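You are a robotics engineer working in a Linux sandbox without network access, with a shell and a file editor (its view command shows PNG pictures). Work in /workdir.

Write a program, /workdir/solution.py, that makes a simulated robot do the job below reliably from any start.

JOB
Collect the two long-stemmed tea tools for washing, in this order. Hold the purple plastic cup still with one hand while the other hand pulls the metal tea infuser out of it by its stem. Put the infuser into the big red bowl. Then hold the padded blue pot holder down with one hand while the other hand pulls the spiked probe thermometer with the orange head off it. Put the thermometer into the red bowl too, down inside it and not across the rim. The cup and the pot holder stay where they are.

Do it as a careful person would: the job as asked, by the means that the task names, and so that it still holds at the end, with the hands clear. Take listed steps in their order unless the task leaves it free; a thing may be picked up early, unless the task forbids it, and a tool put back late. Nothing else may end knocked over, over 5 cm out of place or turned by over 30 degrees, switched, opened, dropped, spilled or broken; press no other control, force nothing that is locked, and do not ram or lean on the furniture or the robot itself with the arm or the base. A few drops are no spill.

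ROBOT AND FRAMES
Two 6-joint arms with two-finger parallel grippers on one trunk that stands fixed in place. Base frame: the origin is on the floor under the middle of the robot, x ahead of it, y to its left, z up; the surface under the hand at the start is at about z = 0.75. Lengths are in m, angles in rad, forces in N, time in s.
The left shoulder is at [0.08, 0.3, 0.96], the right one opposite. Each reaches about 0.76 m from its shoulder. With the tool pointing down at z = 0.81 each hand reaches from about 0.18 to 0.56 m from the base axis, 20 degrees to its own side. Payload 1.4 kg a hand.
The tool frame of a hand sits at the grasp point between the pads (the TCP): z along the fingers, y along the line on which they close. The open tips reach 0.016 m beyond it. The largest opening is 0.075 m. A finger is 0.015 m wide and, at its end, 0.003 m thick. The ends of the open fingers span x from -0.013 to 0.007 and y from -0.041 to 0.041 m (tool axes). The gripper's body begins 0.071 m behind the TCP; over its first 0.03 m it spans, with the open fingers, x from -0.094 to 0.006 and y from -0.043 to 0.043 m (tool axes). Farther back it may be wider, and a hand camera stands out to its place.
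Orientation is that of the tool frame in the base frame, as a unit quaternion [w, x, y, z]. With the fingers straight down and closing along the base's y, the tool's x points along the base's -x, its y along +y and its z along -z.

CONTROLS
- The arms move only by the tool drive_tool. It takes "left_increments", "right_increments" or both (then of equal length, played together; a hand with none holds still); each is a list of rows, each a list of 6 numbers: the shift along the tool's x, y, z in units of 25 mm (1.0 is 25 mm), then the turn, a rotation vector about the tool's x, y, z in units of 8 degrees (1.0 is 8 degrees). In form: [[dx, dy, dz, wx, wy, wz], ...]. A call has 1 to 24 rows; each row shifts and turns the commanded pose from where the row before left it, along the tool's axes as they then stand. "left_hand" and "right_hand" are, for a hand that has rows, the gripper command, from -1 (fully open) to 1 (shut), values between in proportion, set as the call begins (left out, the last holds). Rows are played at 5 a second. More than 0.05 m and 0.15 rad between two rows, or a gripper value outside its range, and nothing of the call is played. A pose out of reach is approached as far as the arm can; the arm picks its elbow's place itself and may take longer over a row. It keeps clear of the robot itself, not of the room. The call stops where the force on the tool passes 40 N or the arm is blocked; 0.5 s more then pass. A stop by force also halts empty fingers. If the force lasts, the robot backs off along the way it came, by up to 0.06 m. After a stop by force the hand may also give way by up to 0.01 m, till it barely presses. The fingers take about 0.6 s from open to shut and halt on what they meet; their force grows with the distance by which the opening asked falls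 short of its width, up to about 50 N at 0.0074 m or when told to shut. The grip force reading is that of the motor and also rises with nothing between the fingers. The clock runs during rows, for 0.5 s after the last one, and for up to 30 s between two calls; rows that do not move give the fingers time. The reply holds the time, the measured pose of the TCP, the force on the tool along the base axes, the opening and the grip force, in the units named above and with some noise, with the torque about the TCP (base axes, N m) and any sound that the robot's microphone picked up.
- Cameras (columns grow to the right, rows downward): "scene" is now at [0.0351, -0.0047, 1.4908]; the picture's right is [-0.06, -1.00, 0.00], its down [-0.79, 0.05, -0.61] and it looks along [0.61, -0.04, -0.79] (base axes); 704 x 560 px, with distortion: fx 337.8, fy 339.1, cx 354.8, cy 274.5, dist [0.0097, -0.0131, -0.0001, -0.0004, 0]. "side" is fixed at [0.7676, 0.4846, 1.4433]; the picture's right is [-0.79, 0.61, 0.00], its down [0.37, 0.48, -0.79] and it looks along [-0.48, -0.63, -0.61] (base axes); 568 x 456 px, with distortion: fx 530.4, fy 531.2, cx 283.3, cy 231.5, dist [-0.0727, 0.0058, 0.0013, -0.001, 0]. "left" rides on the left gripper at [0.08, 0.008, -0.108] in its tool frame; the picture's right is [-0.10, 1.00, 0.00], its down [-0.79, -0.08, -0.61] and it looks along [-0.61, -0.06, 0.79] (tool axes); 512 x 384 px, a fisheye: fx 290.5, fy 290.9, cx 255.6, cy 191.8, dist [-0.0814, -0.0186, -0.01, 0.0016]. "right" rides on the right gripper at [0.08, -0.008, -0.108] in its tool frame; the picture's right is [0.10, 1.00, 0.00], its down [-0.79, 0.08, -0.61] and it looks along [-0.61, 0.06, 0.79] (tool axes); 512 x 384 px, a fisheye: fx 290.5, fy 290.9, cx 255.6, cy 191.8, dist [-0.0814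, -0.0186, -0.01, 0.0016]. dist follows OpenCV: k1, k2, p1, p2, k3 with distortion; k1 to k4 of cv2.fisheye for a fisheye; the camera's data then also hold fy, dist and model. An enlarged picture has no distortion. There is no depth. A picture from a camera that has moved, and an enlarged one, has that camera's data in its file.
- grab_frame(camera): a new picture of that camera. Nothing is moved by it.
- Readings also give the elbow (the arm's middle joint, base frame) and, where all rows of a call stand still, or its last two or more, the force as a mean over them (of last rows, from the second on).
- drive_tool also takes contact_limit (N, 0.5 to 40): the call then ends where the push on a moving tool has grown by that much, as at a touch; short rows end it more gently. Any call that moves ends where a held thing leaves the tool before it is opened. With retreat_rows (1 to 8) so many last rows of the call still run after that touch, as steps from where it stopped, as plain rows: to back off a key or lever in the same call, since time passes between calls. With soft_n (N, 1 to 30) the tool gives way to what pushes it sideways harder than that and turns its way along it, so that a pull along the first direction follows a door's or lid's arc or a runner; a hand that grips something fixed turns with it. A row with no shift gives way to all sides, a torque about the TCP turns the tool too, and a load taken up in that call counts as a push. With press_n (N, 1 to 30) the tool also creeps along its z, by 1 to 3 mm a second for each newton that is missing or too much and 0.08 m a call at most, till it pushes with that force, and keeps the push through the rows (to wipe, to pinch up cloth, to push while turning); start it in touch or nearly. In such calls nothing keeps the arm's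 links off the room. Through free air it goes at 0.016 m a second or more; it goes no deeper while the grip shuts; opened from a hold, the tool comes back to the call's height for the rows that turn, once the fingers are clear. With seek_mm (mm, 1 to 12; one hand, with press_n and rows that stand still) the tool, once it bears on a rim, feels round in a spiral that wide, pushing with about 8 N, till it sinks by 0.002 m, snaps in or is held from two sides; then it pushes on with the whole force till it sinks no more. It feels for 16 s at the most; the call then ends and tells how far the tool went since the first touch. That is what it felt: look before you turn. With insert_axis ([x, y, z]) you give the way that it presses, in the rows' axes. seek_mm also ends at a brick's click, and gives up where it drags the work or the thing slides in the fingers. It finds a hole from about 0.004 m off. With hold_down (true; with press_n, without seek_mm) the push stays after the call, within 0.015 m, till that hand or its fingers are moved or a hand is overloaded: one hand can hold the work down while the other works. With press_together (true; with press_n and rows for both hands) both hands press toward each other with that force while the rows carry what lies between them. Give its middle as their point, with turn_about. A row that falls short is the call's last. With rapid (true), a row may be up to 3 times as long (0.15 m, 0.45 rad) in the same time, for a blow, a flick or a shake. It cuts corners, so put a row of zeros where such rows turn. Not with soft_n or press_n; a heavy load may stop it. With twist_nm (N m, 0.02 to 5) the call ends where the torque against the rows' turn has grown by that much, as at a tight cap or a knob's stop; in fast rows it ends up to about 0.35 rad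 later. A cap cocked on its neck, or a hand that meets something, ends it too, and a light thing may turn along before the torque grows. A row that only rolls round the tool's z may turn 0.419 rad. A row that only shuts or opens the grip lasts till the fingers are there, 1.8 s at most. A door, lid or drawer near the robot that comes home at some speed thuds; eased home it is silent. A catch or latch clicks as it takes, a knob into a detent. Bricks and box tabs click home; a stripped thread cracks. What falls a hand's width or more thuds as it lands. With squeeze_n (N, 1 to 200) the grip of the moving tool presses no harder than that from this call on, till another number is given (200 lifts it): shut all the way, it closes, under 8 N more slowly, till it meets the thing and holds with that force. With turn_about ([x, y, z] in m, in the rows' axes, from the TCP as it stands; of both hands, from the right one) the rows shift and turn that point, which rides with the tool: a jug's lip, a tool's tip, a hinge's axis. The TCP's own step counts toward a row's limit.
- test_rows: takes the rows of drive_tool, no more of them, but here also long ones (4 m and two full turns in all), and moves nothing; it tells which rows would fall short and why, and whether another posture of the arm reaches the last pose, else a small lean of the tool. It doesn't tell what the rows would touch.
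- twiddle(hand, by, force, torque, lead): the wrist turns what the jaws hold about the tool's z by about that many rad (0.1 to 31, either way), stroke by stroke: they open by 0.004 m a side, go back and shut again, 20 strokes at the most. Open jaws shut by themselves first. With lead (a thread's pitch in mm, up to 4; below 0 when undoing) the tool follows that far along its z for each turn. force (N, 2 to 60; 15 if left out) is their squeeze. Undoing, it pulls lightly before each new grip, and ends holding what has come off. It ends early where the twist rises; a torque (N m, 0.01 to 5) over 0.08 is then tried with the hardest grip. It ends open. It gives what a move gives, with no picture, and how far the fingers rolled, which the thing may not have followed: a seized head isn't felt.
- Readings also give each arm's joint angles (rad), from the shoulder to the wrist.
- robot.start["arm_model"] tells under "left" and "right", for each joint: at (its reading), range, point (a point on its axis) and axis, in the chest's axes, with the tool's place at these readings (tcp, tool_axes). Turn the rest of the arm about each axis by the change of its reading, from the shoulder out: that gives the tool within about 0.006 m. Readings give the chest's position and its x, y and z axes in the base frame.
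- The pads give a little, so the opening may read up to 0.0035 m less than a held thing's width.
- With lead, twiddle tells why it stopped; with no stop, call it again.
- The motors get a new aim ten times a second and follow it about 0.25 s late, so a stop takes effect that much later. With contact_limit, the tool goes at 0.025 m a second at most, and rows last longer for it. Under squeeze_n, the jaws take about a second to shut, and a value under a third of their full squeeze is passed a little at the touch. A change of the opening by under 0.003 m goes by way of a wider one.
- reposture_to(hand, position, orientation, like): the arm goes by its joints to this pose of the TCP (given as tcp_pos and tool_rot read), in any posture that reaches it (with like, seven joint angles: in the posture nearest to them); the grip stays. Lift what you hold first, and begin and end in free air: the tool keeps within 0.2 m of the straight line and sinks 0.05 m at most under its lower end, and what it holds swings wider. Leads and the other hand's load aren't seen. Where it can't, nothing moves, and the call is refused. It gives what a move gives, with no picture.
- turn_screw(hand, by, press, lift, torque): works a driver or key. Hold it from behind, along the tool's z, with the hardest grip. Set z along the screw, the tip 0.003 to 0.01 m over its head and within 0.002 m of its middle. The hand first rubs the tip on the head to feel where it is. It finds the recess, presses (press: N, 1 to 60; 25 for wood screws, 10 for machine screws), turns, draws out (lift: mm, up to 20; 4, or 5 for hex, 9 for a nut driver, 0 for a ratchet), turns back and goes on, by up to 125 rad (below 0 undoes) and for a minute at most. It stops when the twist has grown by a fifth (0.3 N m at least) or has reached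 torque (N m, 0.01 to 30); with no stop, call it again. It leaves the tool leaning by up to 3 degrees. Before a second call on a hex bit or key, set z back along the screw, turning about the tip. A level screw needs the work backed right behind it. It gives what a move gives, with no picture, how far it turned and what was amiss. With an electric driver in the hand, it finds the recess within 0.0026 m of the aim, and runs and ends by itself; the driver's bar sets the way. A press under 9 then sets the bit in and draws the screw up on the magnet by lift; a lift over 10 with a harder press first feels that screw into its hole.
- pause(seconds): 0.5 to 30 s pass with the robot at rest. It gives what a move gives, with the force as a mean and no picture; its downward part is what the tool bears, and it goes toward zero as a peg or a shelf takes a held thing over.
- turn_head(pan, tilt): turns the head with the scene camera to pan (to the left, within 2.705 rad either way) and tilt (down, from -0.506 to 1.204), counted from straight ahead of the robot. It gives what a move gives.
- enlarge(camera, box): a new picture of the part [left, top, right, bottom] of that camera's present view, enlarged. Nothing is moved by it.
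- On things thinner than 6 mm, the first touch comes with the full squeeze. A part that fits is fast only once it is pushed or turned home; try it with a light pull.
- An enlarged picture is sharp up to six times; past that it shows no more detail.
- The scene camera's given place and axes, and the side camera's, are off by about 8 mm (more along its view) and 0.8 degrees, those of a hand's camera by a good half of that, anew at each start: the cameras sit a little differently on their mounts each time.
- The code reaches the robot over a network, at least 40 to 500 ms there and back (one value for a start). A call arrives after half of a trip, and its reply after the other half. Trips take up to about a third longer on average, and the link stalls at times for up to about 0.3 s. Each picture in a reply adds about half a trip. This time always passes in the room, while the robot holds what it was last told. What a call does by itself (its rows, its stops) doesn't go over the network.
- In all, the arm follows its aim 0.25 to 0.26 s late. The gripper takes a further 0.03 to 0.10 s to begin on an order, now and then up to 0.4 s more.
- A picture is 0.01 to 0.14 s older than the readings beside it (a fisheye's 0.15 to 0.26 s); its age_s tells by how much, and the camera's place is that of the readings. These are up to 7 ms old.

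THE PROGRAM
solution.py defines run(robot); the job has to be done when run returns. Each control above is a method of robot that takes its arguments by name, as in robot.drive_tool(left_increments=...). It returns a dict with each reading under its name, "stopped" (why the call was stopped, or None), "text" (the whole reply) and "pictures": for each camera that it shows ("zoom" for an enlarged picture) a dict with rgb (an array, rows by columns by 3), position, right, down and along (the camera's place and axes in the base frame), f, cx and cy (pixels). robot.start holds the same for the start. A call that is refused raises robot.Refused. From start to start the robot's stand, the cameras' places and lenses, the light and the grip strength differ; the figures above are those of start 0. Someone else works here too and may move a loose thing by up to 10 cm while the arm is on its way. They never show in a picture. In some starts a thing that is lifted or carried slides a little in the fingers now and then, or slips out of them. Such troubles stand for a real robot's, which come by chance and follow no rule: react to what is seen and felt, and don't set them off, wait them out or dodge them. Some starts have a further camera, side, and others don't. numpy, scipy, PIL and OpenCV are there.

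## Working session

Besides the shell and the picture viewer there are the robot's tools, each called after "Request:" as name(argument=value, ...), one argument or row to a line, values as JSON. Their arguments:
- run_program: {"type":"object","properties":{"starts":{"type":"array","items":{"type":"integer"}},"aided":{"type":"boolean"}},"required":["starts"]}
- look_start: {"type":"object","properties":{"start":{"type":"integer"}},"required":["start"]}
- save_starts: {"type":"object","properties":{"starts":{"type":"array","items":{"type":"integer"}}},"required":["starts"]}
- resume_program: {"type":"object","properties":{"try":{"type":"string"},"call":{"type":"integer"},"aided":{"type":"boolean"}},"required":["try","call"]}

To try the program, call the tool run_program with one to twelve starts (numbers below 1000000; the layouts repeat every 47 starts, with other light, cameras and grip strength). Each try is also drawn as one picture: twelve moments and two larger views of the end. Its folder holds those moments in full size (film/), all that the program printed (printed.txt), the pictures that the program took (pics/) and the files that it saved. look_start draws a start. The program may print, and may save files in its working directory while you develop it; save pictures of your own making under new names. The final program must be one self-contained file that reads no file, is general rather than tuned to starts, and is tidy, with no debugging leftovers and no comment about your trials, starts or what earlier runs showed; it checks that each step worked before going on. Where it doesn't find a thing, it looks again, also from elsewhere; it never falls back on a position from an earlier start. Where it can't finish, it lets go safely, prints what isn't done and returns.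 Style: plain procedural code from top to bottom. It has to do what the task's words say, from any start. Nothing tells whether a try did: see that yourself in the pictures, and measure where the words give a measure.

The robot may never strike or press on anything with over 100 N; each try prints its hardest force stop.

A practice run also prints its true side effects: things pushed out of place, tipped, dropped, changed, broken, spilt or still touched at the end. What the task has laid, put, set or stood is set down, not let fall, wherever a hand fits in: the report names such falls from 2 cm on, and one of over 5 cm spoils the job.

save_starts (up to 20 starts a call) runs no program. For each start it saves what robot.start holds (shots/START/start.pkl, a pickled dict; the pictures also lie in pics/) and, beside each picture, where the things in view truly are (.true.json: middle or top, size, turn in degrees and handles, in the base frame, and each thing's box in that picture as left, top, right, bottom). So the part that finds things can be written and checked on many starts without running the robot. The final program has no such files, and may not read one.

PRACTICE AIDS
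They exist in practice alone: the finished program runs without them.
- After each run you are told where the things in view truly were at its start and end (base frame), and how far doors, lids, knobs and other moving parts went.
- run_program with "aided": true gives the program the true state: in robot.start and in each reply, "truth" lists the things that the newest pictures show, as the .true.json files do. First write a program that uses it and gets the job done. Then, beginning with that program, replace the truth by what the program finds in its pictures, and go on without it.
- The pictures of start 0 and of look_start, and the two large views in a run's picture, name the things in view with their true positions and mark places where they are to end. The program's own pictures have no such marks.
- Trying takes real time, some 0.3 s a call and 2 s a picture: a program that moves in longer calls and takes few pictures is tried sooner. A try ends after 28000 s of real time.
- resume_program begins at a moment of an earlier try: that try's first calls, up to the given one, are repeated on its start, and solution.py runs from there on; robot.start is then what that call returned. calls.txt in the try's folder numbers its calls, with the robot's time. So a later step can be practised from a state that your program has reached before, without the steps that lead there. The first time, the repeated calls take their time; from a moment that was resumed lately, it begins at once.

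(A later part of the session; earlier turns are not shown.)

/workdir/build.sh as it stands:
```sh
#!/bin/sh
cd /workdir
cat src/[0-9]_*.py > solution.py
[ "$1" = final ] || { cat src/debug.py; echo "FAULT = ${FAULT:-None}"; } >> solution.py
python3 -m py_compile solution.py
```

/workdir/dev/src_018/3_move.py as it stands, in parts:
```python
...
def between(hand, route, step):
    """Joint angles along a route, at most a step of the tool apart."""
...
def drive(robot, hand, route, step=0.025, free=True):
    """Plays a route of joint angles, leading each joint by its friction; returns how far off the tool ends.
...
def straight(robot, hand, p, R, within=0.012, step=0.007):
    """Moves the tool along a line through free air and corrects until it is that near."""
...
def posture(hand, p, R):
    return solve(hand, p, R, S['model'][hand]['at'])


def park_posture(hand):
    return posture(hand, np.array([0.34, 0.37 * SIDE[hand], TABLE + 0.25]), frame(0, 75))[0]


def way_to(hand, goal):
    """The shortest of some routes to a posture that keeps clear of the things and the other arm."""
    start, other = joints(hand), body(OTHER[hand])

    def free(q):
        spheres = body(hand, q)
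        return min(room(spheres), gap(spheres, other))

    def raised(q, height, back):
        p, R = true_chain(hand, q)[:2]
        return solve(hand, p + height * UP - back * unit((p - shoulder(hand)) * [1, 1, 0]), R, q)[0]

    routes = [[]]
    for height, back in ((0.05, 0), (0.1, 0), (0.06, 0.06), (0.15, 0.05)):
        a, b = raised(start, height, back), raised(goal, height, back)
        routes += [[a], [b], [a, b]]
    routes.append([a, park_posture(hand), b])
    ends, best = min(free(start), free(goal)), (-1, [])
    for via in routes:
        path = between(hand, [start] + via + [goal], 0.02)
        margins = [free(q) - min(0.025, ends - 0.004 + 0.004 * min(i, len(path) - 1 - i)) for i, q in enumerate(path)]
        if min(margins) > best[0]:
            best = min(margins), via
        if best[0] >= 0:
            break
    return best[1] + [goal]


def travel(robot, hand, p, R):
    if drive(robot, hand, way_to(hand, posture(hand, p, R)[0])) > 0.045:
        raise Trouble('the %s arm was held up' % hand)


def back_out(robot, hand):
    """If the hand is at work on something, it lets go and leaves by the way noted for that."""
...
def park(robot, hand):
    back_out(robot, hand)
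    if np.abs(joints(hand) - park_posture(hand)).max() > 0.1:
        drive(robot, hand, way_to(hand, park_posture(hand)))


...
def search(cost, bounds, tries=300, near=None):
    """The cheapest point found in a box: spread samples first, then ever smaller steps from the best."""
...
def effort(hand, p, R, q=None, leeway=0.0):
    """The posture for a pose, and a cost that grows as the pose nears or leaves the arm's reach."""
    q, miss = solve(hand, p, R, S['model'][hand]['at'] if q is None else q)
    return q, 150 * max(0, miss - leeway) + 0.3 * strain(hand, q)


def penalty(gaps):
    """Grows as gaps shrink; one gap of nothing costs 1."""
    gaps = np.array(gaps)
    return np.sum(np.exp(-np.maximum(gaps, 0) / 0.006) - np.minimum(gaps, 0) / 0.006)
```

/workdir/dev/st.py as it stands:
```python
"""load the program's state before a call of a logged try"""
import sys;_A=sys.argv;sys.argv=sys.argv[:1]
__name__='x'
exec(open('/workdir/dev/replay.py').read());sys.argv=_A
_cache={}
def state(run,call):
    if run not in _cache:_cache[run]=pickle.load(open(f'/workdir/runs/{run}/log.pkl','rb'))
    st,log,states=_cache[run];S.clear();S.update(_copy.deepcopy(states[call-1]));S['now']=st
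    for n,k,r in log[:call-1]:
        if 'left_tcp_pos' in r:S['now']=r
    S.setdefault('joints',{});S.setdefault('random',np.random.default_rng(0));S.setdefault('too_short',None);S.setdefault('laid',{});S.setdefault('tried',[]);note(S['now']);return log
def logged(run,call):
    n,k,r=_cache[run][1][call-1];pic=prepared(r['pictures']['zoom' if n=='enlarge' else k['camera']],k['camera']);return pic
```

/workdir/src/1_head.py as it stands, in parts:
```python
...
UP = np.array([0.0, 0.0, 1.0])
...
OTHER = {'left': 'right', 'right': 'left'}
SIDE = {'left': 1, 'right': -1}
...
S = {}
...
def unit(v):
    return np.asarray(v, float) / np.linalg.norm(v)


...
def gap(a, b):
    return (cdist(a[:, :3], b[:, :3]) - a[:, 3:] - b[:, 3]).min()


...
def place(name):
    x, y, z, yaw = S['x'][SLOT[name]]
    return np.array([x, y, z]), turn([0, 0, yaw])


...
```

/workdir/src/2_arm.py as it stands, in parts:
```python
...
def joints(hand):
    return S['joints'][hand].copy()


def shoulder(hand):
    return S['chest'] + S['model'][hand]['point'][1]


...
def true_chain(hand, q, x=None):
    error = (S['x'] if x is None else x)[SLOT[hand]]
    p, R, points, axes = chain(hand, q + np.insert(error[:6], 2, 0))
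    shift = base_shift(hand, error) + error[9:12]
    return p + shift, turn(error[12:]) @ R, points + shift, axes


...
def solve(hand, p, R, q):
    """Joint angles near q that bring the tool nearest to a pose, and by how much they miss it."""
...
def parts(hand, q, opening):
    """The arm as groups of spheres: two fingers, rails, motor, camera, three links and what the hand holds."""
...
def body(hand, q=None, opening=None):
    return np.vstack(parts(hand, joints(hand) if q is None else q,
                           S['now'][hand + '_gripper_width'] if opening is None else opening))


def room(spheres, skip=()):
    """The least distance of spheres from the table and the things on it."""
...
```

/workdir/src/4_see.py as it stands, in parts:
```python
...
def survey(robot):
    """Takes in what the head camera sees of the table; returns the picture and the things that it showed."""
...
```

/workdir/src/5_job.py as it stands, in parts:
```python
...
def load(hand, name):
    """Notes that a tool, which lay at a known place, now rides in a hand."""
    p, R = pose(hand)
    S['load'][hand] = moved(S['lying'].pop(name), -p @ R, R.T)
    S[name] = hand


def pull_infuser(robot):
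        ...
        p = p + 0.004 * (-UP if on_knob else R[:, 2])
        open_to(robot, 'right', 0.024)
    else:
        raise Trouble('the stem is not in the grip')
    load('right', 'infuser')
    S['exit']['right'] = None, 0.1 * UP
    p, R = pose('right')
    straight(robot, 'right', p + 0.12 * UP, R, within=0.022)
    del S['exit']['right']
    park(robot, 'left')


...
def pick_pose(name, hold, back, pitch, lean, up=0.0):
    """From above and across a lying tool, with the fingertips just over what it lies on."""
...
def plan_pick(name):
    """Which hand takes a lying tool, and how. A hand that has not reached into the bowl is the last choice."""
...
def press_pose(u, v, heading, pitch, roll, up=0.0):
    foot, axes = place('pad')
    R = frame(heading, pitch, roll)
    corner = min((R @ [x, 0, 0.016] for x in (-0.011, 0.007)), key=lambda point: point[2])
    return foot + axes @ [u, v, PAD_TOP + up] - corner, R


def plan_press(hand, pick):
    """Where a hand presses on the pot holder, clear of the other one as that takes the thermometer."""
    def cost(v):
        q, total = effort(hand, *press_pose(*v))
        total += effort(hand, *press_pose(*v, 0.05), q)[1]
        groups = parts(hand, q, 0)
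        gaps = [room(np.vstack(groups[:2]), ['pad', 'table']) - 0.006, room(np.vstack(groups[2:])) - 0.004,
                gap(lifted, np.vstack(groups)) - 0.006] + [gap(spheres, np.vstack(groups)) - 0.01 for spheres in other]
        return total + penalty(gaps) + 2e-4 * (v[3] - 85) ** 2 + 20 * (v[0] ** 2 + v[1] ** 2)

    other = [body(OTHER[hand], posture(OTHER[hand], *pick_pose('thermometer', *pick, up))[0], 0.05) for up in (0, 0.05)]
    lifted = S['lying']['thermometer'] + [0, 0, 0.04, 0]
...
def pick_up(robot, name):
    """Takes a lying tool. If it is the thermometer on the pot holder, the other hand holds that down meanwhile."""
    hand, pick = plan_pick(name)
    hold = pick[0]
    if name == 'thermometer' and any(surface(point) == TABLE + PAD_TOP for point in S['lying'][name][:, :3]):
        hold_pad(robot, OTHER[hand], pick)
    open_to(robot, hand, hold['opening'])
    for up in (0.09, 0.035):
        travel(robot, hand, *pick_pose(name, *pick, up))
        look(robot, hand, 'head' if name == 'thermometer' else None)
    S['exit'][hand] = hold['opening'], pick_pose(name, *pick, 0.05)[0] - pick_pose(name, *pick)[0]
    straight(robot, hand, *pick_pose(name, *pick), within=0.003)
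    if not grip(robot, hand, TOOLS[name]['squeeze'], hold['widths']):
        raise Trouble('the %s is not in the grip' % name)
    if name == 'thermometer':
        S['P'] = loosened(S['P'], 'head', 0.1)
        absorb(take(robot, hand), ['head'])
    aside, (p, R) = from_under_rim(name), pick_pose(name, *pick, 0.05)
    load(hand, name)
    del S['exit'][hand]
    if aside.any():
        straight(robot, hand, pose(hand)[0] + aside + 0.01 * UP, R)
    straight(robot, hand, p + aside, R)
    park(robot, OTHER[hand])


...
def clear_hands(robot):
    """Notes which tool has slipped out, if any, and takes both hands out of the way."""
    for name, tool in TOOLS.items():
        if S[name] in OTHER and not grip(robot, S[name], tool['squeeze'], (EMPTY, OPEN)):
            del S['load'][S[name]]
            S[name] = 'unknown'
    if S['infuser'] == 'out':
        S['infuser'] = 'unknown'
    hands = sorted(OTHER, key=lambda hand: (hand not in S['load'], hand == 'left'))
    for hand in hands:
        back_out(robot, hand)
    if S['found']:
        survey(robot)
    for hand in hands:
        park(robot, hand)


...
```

```bash
cd /workdir && mkdir -p dev/src_021 && cp src/* dev/src_021/ && python3 - <<'E'
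import re
p='src/3_move.py';s=open(p).read()
s=s.replace('''    """The shortest of some routes to a posture that keeps clear of the things and the other arm."""''','''    """The shortest of some routes to a posture that keeps clear of the things and the other arm, and its margin."""''')
s=s.replace('''    def raised(q, height, back):
        p, R = true_chain(hand, q)[:2]
        return solve(hand, p + height * UP - back * unit((p - shoulder(hand)) * [1, 1, 0]), R, q)[0]

    routes = [[]]
    for height, back in ((0.05, 0), (0.1, 0), (0.06, 0.06), (0.15, 0.05)):
        a, b = raised(start, height, back), raised(goal, height, back)
        routes += [[a], [b], [a, b]]
''','''    def raised(q, height, back, outward):
        p, R = true_chain(hand, q)[:2]
        return solve(hand, p + [0, outward * SIDE[hand], height] - back * unit((p - shoulder(hand)) * [1, 1, 0]), R, q)[0]

    routes = [[]]
    for detour in ((0.05, 0, 0), (0.1, 0, 0), (0.06, 0.06, 0), (0.03, 0.04, 0.06), (0.02, 0.1, 0), (0.15, 0.05, 0)):
        a, b = raised(start, *detour), raised(goal, *detour)
        routes += [[a], [b], [a, b]]
''')
s=s.replace('''    return best[1] + [goal]
''','''    return best[1] + [goal], best[0]
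''')
s=s.replace('''way_to(hand, posture(hand, p, R)[0])) > 0.045''','''way_to(hand, posture(hand, p, R)[0])[0]) > 0.045''')
s=s.replace('''        drive(robot, hand, way_to(hand, park_posture(hand)))
''','''        drive(robot, hand, way_to(hand, park_posture(hand))[0])


def park_both(robot):
    """The hand with the freer way goes first; if it is held up all the same, it waits for the other one."""
    first, second = sorted(OTHER, key=lambda hand: -way_to(hand, park_posture(hand))[1])
    try:
        park(robot, first)
    except Trouble as trouble:
        print('Trouble:', trouble)
    park(robot, second)
    park(robot, first)


def withdraw(robot, hand):
    """Parks a hand that has held something still, and the other one too if that is in its way."""
    back_out(robot, hand)
    if way_to(hand, park_posture(hand))[1] < 0:
        park_both(robot)
    park(robot, hand)
''')
open(p,'w').write(s)
p='src/5_job.py';s=open(p).read()
s=s.replace('''    hands = sorted(OTHER, key=lambda hand: (hand not in S['load'], hand == 'left'))
    for hand in hands:
        back_out(robot, hand)
    if S['found']:
        survey(robot)
    for hand in hands:
        park(robot, hand)
''','''    for hand in sorted(OTHER, key=lambda hand: (hand not in S['load'], hand == 'left')):
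        back_out(robot, hand)
    if S['found']:
        survey(robot)
    park_both(robot)
''')
s=s.replace('''    del S['exit']['right']
    park(robot, 'left')
''','''    del S['exit']['right']
    withdraw(robot, 'left')
''')
s=s.replace('''    straight(robot, hand, p + aside, R)
    park(robot, OTHER[hand])
''','''    straight(robot, hand, p + aside, R)
    withdraw(robot, OTHER[hand])
''')
open(p,'w').write(s)
E
cat > dev/t5.py <<'E'
"""margins of the park routes after the two pulls"""
exec(open('/workdir/dev/st.py').read())
import os,time
for d in sorted(sum([glob.glob('/workdir/runs/'+a) for a in sys.argv[1:]],[])):
    run=os.path.basename(d);_cache.clear();_cache[run]=L=pickle.load(open(d+'/log.pkl','rb'));st,log,states=L;out=[]
    for c in range(2,len(log)):
        a,b=states.get(c-2),states.get(c-1)
        if not a or not b or not b.get('load'):continue
        # state before call c: a loaded hand, no exits
        for h in OTHER:
            if OTHER[h] in b['load'] and not b['exit'] and h+'_increments' in log[c-1][1] and h+'_increments' in log[c-2][1] and np.any(log[c-1][1][h+'_increments']) and not any(o[0]==h for o in out):
                state(run,c)
                if np.abs(joints(h)-park_posture(h)).max()<0.1:continue
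                if log[c-2][1].get(h+'_hand') is not None:continue
                t=time.time();r,m=way_to(h,park_posture(h));t=time.time()-t;r2,m2=way_to(OTHER[h],park_posture(OTHER[h]))
                o=body(OTHER[h]);g=min(gap(body(h,q),o) for q in between(h,[joints(h)]+r,0.02))
                out.append((h,c,'gap0 %.3f min %.3f margin %.4f n%d other %.4f %.1fs'%(gap(body('left'),body('right')),g,m,len(r),m2,t)))
    print(run,out)
E
python3 dev/t5.py '019_*' '017_*' '021_*'
```

```text
017_start35 [('left', 34, 'gap0 0.052 min 0.058 margin 0.0050 n1 other 0.0005 0.1s'), ('right', 69, 'gap0 0.039 min 0.028 margin 0.0034 n2 other 0.0050 0.5s')]
017_start36 [('left', 33, 'gap0 0.051 min 0.056 margin 0.0050 n1 other 0.0026 0.1s'), ('right', 69, 'gap0 0.037 min 0.044 margin 0.0035 n2 other 0.0050 0.5s')]
017_start37 [('left', 33, 'gap0 0.049 min 0.055 margin 0.0050 n1 other 0.0017 0.1s'), ('right', 68, 'gap0 0.037 min 0.040 margin 0.0042 n2 other 0.0050 0.4s')]
017_start38 [('left', 36, 'gap0 0.052 min 0.056 margin 0.0050 n1 other 0.0014 0.1s')]
017_start39 [('left', 33, 'gap0 0.050 min 0.056 margin 0.0050 n1 other 0.0011 0.1s'), ('right', 68, 'gap0 0.036 min 0.025 margin 0.0004 n2 other 0.0050 0.3s')]
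017_start40 [('left', 33, 'gap0 0.050 min 0.055 margin 0.0050 n1 other 0.0005 0.1s'), ('right', 68, 'gap0 0.023 min 0.028 margin -0.0067 n3 other 0.0050 0.8s')]
017_start41 [('left', 34, 'gap0 0.051 min 0.057 margin 0.0050 n1 other 0.0045 0.1s'), ('right', 69, 'gap0 0.028 min 0.013 margin -0.0121 n2 other 0.0050 0.9s')]
017_start42 [('left', 43, 'gap0 0.046 min 0.052 margin 0.0050 n1 other 0.0004 0.1s'), ('right', 78, 'gap0 0.023 min 0.027 margin -0.0029 n3 other 0.0050 0.8s')]
019_start38 [('left', 34, 'gap0 0.050 min 0.055 margin 0.0050 n1 other 0.0012 0.1s'), ('right', 71, 'gap0 0.036 min 0.044 margin 0.0023 n2 other 0.0050 0.4s')]
019_start43 [('left', 34, 'gap0 0.050 min 0.056 margin 0.0050 n1 other 0.0014 0.1s'), ('right', 70, 'gap0 0.035 min 0.031 margin 0.0050 n2 other 0.0050 0.4s')]
019_start44 [('left', 33, 'gap0 0.050 min 0.056 margin 0.0050 n1 other 0.0029 0.1s'), ('right', 68, 'gap0 0.038 min 0.044 margin 0.0050 n3 other 0.0050 0.5s')]
019_start45 [('left', 33, 'gap0 0.049 min 0.055 margin 0.0050 n1 other 0.0007 0.1s'), ('right', 68, 'gap0 0.035 min 0.033 margin 0.0040 n2 other 0.0050 0.3s')]
019_start46 [('left', 33, 'gap0 0.051 min 0.058 margin 0.0050 n1 other 0.0043 0.0s'), ('right', 68, 'gap0 0.035 min 0.034 margin 0.0050 n2 other 0.0050 0.4s')]
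019_start7 [('left', 36, 'gap0 0.051 min 0.056 margin 0.0050 n1 other 0.0013 0.1s'), ('right', 71, 'gap0 0.033 min 0.036 margin 0.0050 n2 other 0.0050 0.4s')]
021_start38 [('left', 34, 'gap0 0.050 min 0.054 margin 0.0050 n1 other 0.0050 0.1s')]
021_start55 [('left', 34, 'gap0 0.050 min 0.055 margin 0.0050 n1 other 0.0050 0.1s'), ('right', 153, 'gap0 0.034 min 0.041 margin 0.0023 n2 other 0.0050 0.4s')]
021_start56 [('left', 33, 'gap0 0.052 min 0.057 margin 0.0050 n1 other 0.0039 0.1s'), ('right', 159, 'gap0 0.035 min 0.026 margin 0.0013 n2 other 0.0050 0.4s')]
021_start7 [('left', 33, 'gap0 0.050 min 0.055 margin 0.0050 n1 other 0.0014 0.1s'), ('right', 130, 'gap0 0.033 min 0.038 margin 0.0038 n2 other 0.0050 0.4s')]
```

```bash
cd /workdir && python3 - <<'E'
p='src/5_job.py';s=open(p).read()
old='''        q, total = effort(hand, *press_pose(*v))
        total += effort(hand, *press_pose(*v, 0.05), q)[1]
        groups = parts(hand, q, 0)
        gaps = [room(np.vstack(groups[:2]), ['pad', 'table']) - 0.006, room(np.vstack(groups[2:])) - 0.004,
                gap(lifted, np.vstack(groups)) - 0.006] + [gap(spheres, np.vstack(groups)) - 0.01 for spheres in other]
        return total + penalty(gaps) + 2e-4 * (v[3] - 85) ** 2 + 20 * (v[0] ** 2 + v[1] ** 2)
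'''
new='''        q, total = effort(hand, *press_pose(*v))
        groups = parts(hand, q, 0)
        q, value = effort(hand, *press_pose(*v, 0.05), q)
        gaps = [room(np.vstack(groups[:2]), ['pad', 'table']) - 0.006, room(np.vstack(groups[2:])) - 0.004,
                gap(lifted, np.vstack(groups)) - 0.006, gap(other[1], body(hand, q, 0)) - 0.01]
        gaps += [gap(spheres, np.vstack(groups)) - 0.01 for spheres in other]
        return total + value + penalty(gaps) + 2e-4 * (v[3] - 85) ** 2 + 20 * (v[0] ** 2 + v[1] ** 2)
'''
assert old in s
open(p,'w').write(s.replace(old,new))
E
cat > dev/t6.py <<'E'
exec(open('/workdir/dev/st.py').read())
import os,re,time
for d in sorted(sum([glob.glob('/workdir/runs/'+a) for a in sys.argv[1:]],[])):
    run=os.path.basename(d);_cache.clear()
    m=re.search(r"STEP pick_up \['thermometer'\] at call (\d+)",open(d+'/printed.txt').read())
    if not m:continue
    state(run,int(m.group(1))+1);print(run,place('cup')[0])
    hand,pick=plan_pick('thermometer');v=plan_press(OTHER[hand],pick)
    for up in (0,0.05):
        a=body(hand,posture(hand,*pick_pose('thermometer',*pick,up))[0],0.03)
        print('   gaps',[round(gap(a,body(OTHER[hand],posture(OTHER[hand],*press_pose(*v,u))[0],0)),3) for u in (0,0.05,0.07)])
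E
python3 dev/t6.py '017_*' '021_start38'
```

```text
017_start35 [0.61  0.1   0.751]
plan_pick (np.float64(0.04336632279552739), 'left', ({'opening': 0.05, 'widths': (0.012, 0.033), 'x': 0.008}, 0, np.float64(86.29019766727453), np.float64(-0.19815268959846377)))
plan_press [  -0.018    0.062    8.883   56.359 -125.042] 0.33
   gaps [np.float64(0.036), np.float64(0.025), np.float64(0.019)]
   gaps [np.float64(0.045), np.float64(0.036), np.float64(0.036)]
017_start36 [0.665 0.102 0.75 ]
plan_pick (np.float64(0.06757684244613832), 'left', ({'opening': 0.05, 'widths': (0.012, 0.033), 'x': 0.008}, 0, np.float64(86.25911310667716), np.float64(0.8635014443963936)))
plan_press [  -0.034    0.062    9.925   57.869 -133.974] 0.34
   gaps [np.float64(0.036), np.float64(0.023), np.float64(0.015)]
   gaps [np.float64(0.042), np.float64(0.035), np.float64(0.033)]
017_start37 [0.615 0.104 0.751]
plan_pick (np.float64(0.0441333097613527), 'left', ({'opening': 0.05, 'widths': (0.012, 0.033), 'x': 0.008}, 0, np.float64(86.29019766727453), np.float64(-0.19815268959846377)))
plan_press [  -0.021    0.062    6.77    57.6   -128.627] 0.32
   gaps [np.float64(0.036), np.float64(0.024), np.float64(0.017)]
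   gaps [np.float64(0.044), np.float64(0.036), np.float64(0.035)]
017_start38 [0.662 0.103 0.751]
plan_pick (np.float64(0.06869434061294777), 'left', ({'opening': 0.05, 'widths': (0.012, 0.033), 'x': 0.008}, 0, np.float64(82.00811412250063), np.float64(-0.09177274524219736)))
plan_press [  -0.062   -0.031   15.942   59.116 -133.98 ] 0.3
   gaps [np.float64(0.038), np.float64(0.026), np.float64(0.019)]
   gaps [np.float64(0.046), np.float64(0.038), np.float64(0.037)]
017_start39 [0.611 0.102 0.751]
plan_pick (np.float64(0.04611178543566779), 'left', ({'opening': 0.05, 'widths': (0.012, 0.033), 'x': 0.008}, 0, np.float64(86.29019766727453), np.float64(-0.19815268959846377)))
plan_press [  -0.021    0.062   10.461   56.293 -124.394] 0.33
   gaps [np.float64(0.036), np.float64(0.025), np.float64(0.018)]
   gaps [np.float64(0.045), np.float64(0.037), np.float64(0.035)]
017_start40 [0.662 0.102 0.751]
plan_pick (np.float64(0.06360430906321224), 'left', ({'opening': 0.05, 'widths': (0.012, 0.033), 'x': 0.008}, 0, np.float64(86.25911310667716), np.float64(0.8635014443963936)))
plan_press [ -0.      0.062  12.43   54.404 -89.922] 0.34
   gaps [np.float64(0.037), np.float64(0.019), np.float64(0.005)]
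   gaps [np.float64(0.05), np.float64(0.036), np.float64(0.024)]
017_start41 [0.617 0.102 0.75 ]
plan_pick (np.float64(0.04238463145348845), 'left', ({'opening': 0.05, 'widths': (0.012, 0.033), 'x': 0.008}, 0, np.float64(86.29019766727453), np.float64(-0.19815268959846377)))
plan_press [  -0.016    0.062    7.266   56.724 -123.678] 0.31
   gaps [np.float64(0.037), np.float64(0.026), np.float64(0.02)]
   gaps [np.float64(0.045), np.float64(0.037), np.float64(0.037)]
017_start42 [0.664 0.102 0.751]
plan_pick (np.float64(0.05092496275461106), 'left', ({'opening': 0.05, 'widths': (0.012, 0.033), 'x': 0.008}, 0, np.float64(86.29019766727453), np.float64(-0.19815268959846377)))
plan_press [ -0.007   0.062   7.186  54.454 -87.088] 0.32
   gaps [np.float64(0.038), np.float64(0.016), np.float64(0.004)]
   gaps [np.float64(0.052), np.float64(0.034), np.float64(0.02)]
021_start38 [0.661 0.102 0.752]
plan_pick (np.float64(0.09591115207741885), 'left', ({'opening': 0.05, 'widths': (0.012, 0.033), 'x': 0.008}, 0, np.float64(86.64413058064775), np.float64(1.3031875061353528)))
plan_press [  -0.062   -0.04     9.694   58.234 -137.825] 0.34
   gaps [np.float64(0.037), np.float64(0.022), np.float64(0.015)]
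   gaps [np.float64(0.041), np.float64(0.036), np.float64(0.032)]
```

```bash
cd /workdir && python3 - <<'E'
p='src/5_job.py';s=open(p).read()
old='''    for hand in sorted(OTHER, key=lambda hand: (hand not in S['load'], hand == 'left')):
'''
new='''    last_come_first = list(S['exit'])[::-1]
    for hand in sorted(last_come_first, key=lambda hand: hand not in S['load']):
'''
assert old in s
open(p,'w').write(s.replace(old,new))
E
FAULT="{'thermometer':(3,11)}" ./build.sh; timeout 500 python3 dev/fake.py 3 1 2>&1 | tail -8 | cut -c1-300
```

```text
filling 31.1 49.7
STEP clear_hands [] at call 84 bowl bowl t 0.0
   [85] scene dtcp  {'cup': [0, 0, 0], 'bowl': [0, 0, 0], 'pad': [0, 0, 0]} [(7, {'cup': 0.6, 'bowl': 0.3, 'pad': 0.1})] 1 
The infuser is in the bowl.
The thermometer is in the bowl.
cpu 38.257425423 est {'cup': [0.6599, 0.1004, 0.7512, 0.0112], 'bowl': [0.5033, -0.0985, 0.7538, 0.5447], 'pad': [0.4718, 0.1188, 0.7496, 1.5687], 'head': [0.4821, 0.1634, 0.7623, 4.717]}
                                                                                                                                                                                                                                                                                                            
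{('right', 'body'): (0.0139, 13), ('right', 'fingers'): (0.029, 32), ('right', 'hands'): (0.0056, 17), ('right', 'bend'): (0.0001, 10), ('left', 'body'): (0.0124, 21), ('left', 'fingers'): (0.016, 60), ('left', 'hands'): (0.0053, 16), ('left', 'bend'): (0.0, 49)}
```

Request:
run_program(
  starts=[38,41,55,40],
  aided=true,
)

```text
start 38: the program ran to its end; ended at 280 s after 113 calls; force stops 0; side effects: none; picture: runs/022_start38/film.png
truly, at the start (base frame, m): purple plastic cup middle [0.66, 0.1, 0.798], turned -90.0 degrees; tea infuser middle [0.66, 0.1, 0.824], turned -90.0 degrees; popcorn bowl top [0.5, -0.1, 0.76], turned -90.0 degrees; pot holder middle [0.48, 0.119, 0.758], turned -90.0 degrees; probe thermometer middle [0.48, 0.106, 0.77], turned -90.0 degrees; popcorn bowl middle [0.5, -0.1, 0.805], turned -90.0 degrees; cork placemat middle [0.48, -0.2, 0.752], turned -90.0 degrees; cork placemat middle [0.48, 0.4, 0.752], turned -90.0 degrees; slice of bread middle [0.779, 0.336, 0.771]; bread board middle [0.78, 0.395, 0.757], turned -90.0 degrees; slice of bread middle [0.779, 0.454, 0.771]
truly, at the end (base frame, m): purple plastic cup middle [0.661, 0.1, 0.798], turned -90.0 degrees; tea infuser middle [0.512, -0.098, 0.789], turned -60.0 degrees; popcorn bowl top [0.5, -0.1, 0.76], turned -90.0 degrees; pot holder middle [0.481, 0.117, 0.757], turned -90.0 degrees; probe thermometer middle [0.513, -0.122, 0.814], turned -62.0 degrees; popcorn bowl middle [0.5, -0.1, 0.805], turned -90.0 degrees; cork placemat middle [0.48, 0.401, 0.752], turned -90.0 degrees; cork placemat middle [0.48, -0.2, 0.752], turned -90.0 degrees
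 [ 0.486 -0.064  0.838] err [ 0.6 -0.3 -0.1] [-0.3 -0.3  0.1] room 0.030 gap 0.251
   [101] contact move [-0.4 -0.8 -0.5] [-1.7, 1.5, 0.2]
   [102] contact move [0.3 0.  1.1] [-1.0, -0.5, 1.1]
   [103] contact move [-0.5 -1.2  0.1] [-2.2, 1.6, 0.2]
   [104] contact move [ 1.9 -1.   3.6] [-0.5, -0.3, 2.0]
   [105] contact move [ 3.3 -3.7  6.1] [1.1, 0.2, 2.4]
   [106] contact move [ 0.6 -0.2 -0.2] [-5.2, 3.6, 0.4]
STEP find_tool ['thermometer'] at call 109 bowl unknown t 275.7
   [110] scene dtcp  {'cup': [0, 0, 0], 'bowl': [0, 0, 0], 'pad': [0, 0, 0]} [(21, {'cup': 0.6, 'bowl': 0.5, 'pad': 0.1})] 1 
filling 31.0 51.6
STEP clear_hands [] at call 110 bowl bowl t 275.7
   [111] scene dtcp  {'cup': [0, 0, 0], 'bowl': [0, 0, 0], 'pad': [0, 0, 0]} [(21, {'cup': 0.7, 'bowl': 0.4, 'pad': 0.2})] 1 
The infuser is in the bowl.
The thermometer is in the bowl.
cpu 48.047813247 est {'cup': [0.6609, 0.1029, 0.7522, 0.0531], 'bowl': [0.5036, -0.0982, 0.7541, 0.5829], 'pad': [0.471, 0.1185, 0.7499, 1.5821], 'head': [0.4778, 0.1667, 0.7614, 4.6715]}

start 41: the program ran to its end; ended at 252 s after 114 calls; force stops 0; side effects: none; picture: runs/022_start41/film.png
truly, at the start (base frame, m): purple plastic cup middle [0.61, 0.1, 0.798], turned -90.0 degrees; tea infuser middle [0.61, 0.1, 0.824], turned -90.0 degrees; popcorn bowl top [0.45, -0.1, 0.76], turned -90.0 degrees; pot holder middle [0.43, 0.119, 0.758], turned -90.0 degrees; probe thermometer middle [0.43, 0.106, 0.77], turned -90.0 degrees; popcorn bowl middle [0.45, -0.1, 0.805], turned -90.0 degrees; cork placemat middle [0.43, 0.4, 0.752], turned -90.0 degrees; cork placemat middle [0.43, -0.2, 0.752], turned -90.0 degrees; slice of bread middle [0.729, 0.336, 0.771]; bread board middle [0.73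, 0.395, 0.757], turned -90.0 degrees; slice of bread middle [0.729, 0.454, 0.771]
truly, at the end (base frame, m): purple plastic cup middle [0.613, 0.1, 0.798], turned -90.0 degrees; tea infuser middle [0.461, -0.097, 0.789], turned -74.0 degrees; popcorn bowl top [0.45, -0.1, 0.76], turned -90.0 degrees; pot holder middle [0.43, 0.118, 0.757], turned -90.0 degrees; probe thermometer middle [0.461, -0.124, 0.814], turned -69.0 degrees; popcorn bowl middle [0.45, -0.1, 0.805], turned -90.0 degrees; cork placemat middle [0.43, 0.401, 0.752], turned -90.0 degrees; cork placemat middle [0.43, -0.2, 0.752], turned -90.0 degrees
3] room 0.030 gap 0.242
   [101] contact move [ 0.   0.4 -1.5] [1.1, -0.2, 1.7]
   [102] contact move [-1.6  0.3 -0.9] [-0.4, 1.2, 1.1]
   [103] contact move [ 0.4  1.1 -0.3] [-3.0, 2.8, 0.4]
   [104] contact move [ 0.8 -2.5  1.4] [-3.8, 2.3, 1.6]
   [105] contact move [ 4.  -3.4  4.3] [0.3, -0.6, 2.0]
   [106] contact move [ 4.2 -5.2  7.2] [-1.2, 0.7, 3.2]
   [107] contact move [ 0.7 -0.3 -0.4] [0.7, -0.9, 1.8]
STEP find_tool ['thermometer'] at call 110 bowl unknown t 248.6
   [111] scene dtcp  {'cup': [1, 0, 0], 'bowl': [0, 0, 0], 'pad': [0, 0, 0]} [(17, {'cup': 0.5, 'bowl': 0.5, 'pad': 0.1})] 1 
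filling 25.6 39.8
STEP clear_hands [] at call 111 bowl bowl t 248.6
   [112] scene dtcp  {'cup': [0, 0, 0], 'bowl': [0, 0, 0], 'pad': [0, 0, 0]} [(16, {'cup': 0.5, 'bowl': 0.6, 'pad': 0.2})] 1 
The infuser is in the bowl.
The thermometer is in the bowl.
cpu 42.781558406 est {'cup': [0.614, 0.1011, 0.7515, -0.0434], 'bowl': [0.4529, -0.0997, 0.7536, 0.5271], 'pad': [0.4203, 0.1173, 0.7496, -0.0007], 'head': [0.4286, 0.1643, 0.761, 4.7271]}

start 55: the program ran to its end; ended at 297 s after 122 calls; force stops 0; side effects: none; picture: runs/022_start55/film.png
truly, at the start (base frame, m): purple plastic cup middle [0.66, 0.1, 0.798], turned -90.0 degrees; tea infuser middle [0.66, 0.1, 0.824], turned -90.0 degrees; popcorn bowl top [0.5, -0.1, 0.76], turned -90.0 degrees; pot holder middle [0.48, 0.119, 0.758], turned -90.0 degrees; probe thermometer middle [0.48, 0.106, 0.77], turned -90.0 degrees; popcorn bowl middle [0.5, -0.1, 0.805], turned -90.0 degrees; cork placemat middle [0.48, 0.4, 0.752], turned -90.0 degrees; cork placemat middle [0.48, -0.2, 0.752], turned -90.0 degrees; slice of bread middle [0.779, 0.336, 0.771]; bread board middle [0.78, 0.395, 0.757], turned -90.0 degrees; slice of bread middle [0.779, 0.454, 0.771]
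truly, at the end (base frame, m): purple plastic cup middle [0.662, 0.1, 0.798], turned -90.0 degrees; tea infuser middle [0.51, -0.096, 0.789], turned -64.0 degrees; popcorn bowl top [0.5, -0.1, 0.76], turned -90.0 degrees; pot holder middle [0.481, 0.117, 0.757], turned -90.0 degrees; probe thermometer middle [0.513, -0.12, 0.813], turned -58.0 degrees; popcorn bowl middle [0.5, -0.1, 0.805], turned -90.0 degrees; cork placemat middle [0.48, 0.401, 0.752], turned -90.0 degrees; cork placemat middle [0.48, -0.2, 0.752], turned -90.0 degrees
-0. ] room 0.030 gap 0.250
   [109] contact move [-0.8  2.8 -4.8] [3.1, -2.6, -2.4]
   [110] contact move [ 0.3 -0.8  0.8] [-3.1, 3.5, 0.1]
   [111] contact move [-0.4 -0.1 -0.3] [0.3, 0.8, 1.5]
   [112] contact move [ 2.8 -0.3  3. ] [-0.9, -0.3, 0.7]
   [113] contact move [ 2.5 -2.3  2.7] [0.4, -0.3, 1.3]
   [114] contact move [ 4.6 -2.2  6. ] [-0.1, 0.4, 1.5]
   [115] contact move [ 0.7 -0.2 -0.2] [-3.9, 2.4, 0.9]
STEP find_tool ['thermometer'] at call 118 bowl unknown t 292.5
   [119] scene dtcp  {'cup': [1, 0, 0], 'bowl': [0, 0, 0], 'pad': [0, 0, 0]} [(14, {'cup': 0.4, 'bowl': 0.5, 'pad': 0.1})] 1 
filling 23.7 42.7
STEP clear_hands [] at call 119 bowl bowl t 292.5
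   [120] scene dtcp  {'cup': [0, 0, 0], 'bowl': [0, 0, 0], 'pad': [0, 0, 0]} [(13, {'cup': 0.4, 'bowl': 0.5, 'pad': 0.1})] 1 
The infuser is in the bowl.
The thermometer is in the bowl.
cpu 51.331008447 est {'cup': [0.6615, 0.1014, 0.7521, 0.14], 'bowl': [0.5007, -0.099, 0.7542, 0.5544], 'pad': [0.4702, 0.1179, 0.7481, 1.5666], 'head': [0.4788, 0.1638, 0.762, 4.6976]}

start 40: the program ran to its end; ended at 256 s after 114 calls; force stops 0; side effects: none; picture: runs/022_start40/film.png
truly, at the start (base frame, m): purple plastic cup middle [0.66, 0.1, 0.798], turned -90.0 degrees; tea infuser middle [0.66, 0.1, 0.824], turned -90.0 degrees; popcorn bowl top [0.5, -0.1, 0.76], turned -90.0 degrees; pot holder middle [0.48, 0.119, 0.758], turned -90.0 degrees; probe thermometer middle [0.48, 0.106, 0.77], turned -90.0 degrees; popcorn bowl middle [0.5, -0.1, 0.805], turned -90.0 degrees; cork placemat middle [0.48, 0.4, 0.752], turned -90.0 degrees; cork placemat middle [0.48, -0.2, 0.752], turned -90.0 degrees; slice of bread middle [0.779, 0.336, 0.771]; bread board middle [0.78, 0.395, 0.757], turned -90.0 degrees; slice of bread middle [0.779, 0.454, 0.771]
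truly, at the end (base frame, m): purple plastic cup middle [0.662, 0.1, 0.798], turned -91.0 degrees; tea infuser middle [0.516, -0.102, 0.789], turned -68.0 degrees; popcorn bowl top [0.5, -0.1, 0.76], turned -90.0 degrees; pot holder middle [0.481, 0.117, 0.757], turned -90.0 degrees; probe thermometer middle [0.515, -0.121, 0.814], turned -61.0 degrees; popcorn bowl middle [0.5, -0.1, 0.805], turned -90.0 degrees; cork placemat middle [0.48, 0.401, 0.752], turned -90.0 degrees; cork placemat middle [0.48, -0.2, 0.752], turned -90.0 degrees
 room 0.030 gap 0.248
   [101] contact move [ 0.3 -0.5  0.5] [-1.4, 0.6, 0.6]
   [102] contact move [ 0.6 -0.5 -0. ] [0.4, -0.4, 0.6]
   [103] contact move [ 0.3 -0.6  1.2] [0.1, -0.7, 0.9]
   [104] contact move [ 1.6 -1.4  1.4] [0.4, 0.1, 1.2]
   [105] contact move [ 3.3 -3.1  4.3] [0.7, -0.5, 1.7]
   [106] contact move [ 5.2 -5.3  6.3] [1.9, -0.7, 1.7]
   [107] contact move [ 0.3 -0.2 -0.1] [-3.7, 2.6, -0.2]
STEP find_tool ['thermometer'] at call 110 bowl unknown t 251.6
   [111] scene dtcp  {'cup': [1, 0, 0], 'bowl': [0, 0, 0], 'pad': [1, -1, 0]} [(20, {'cup': 0.5, 'bowl': 0.6, 'pad': 0.4})] 1 
filling 24.7 51.5
STEP clear_hands [] at call 111 bowl bowl t 251.6
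   [112] scene dtcp  {'cup': [0, 0, 0], 'bowl': [0, 0, 0], 'pad': [0, 0, 0]} [(17, {'cup': 0.5, 'bowl': 0.5, 'pad': 0.4})] 1 
The infuser is in the bowl.
The thermometer is in the bowl.
cpu 45.468043889 est {'cup': [0.6615, 0.1012, 0.7524, 0.0084], 'bowl': [0.5016, -0.0986, 0.7542, 0.5019], 'pad': [0.4726, 0.1192, 0.7466, -0.0031], 'head': [0.4736, 0.1675, 0.7621, 4.6931]}
```

```bash
cd /workdir && ./build.sh && tail -1 solution.py
```

```text
FAULT = None
```

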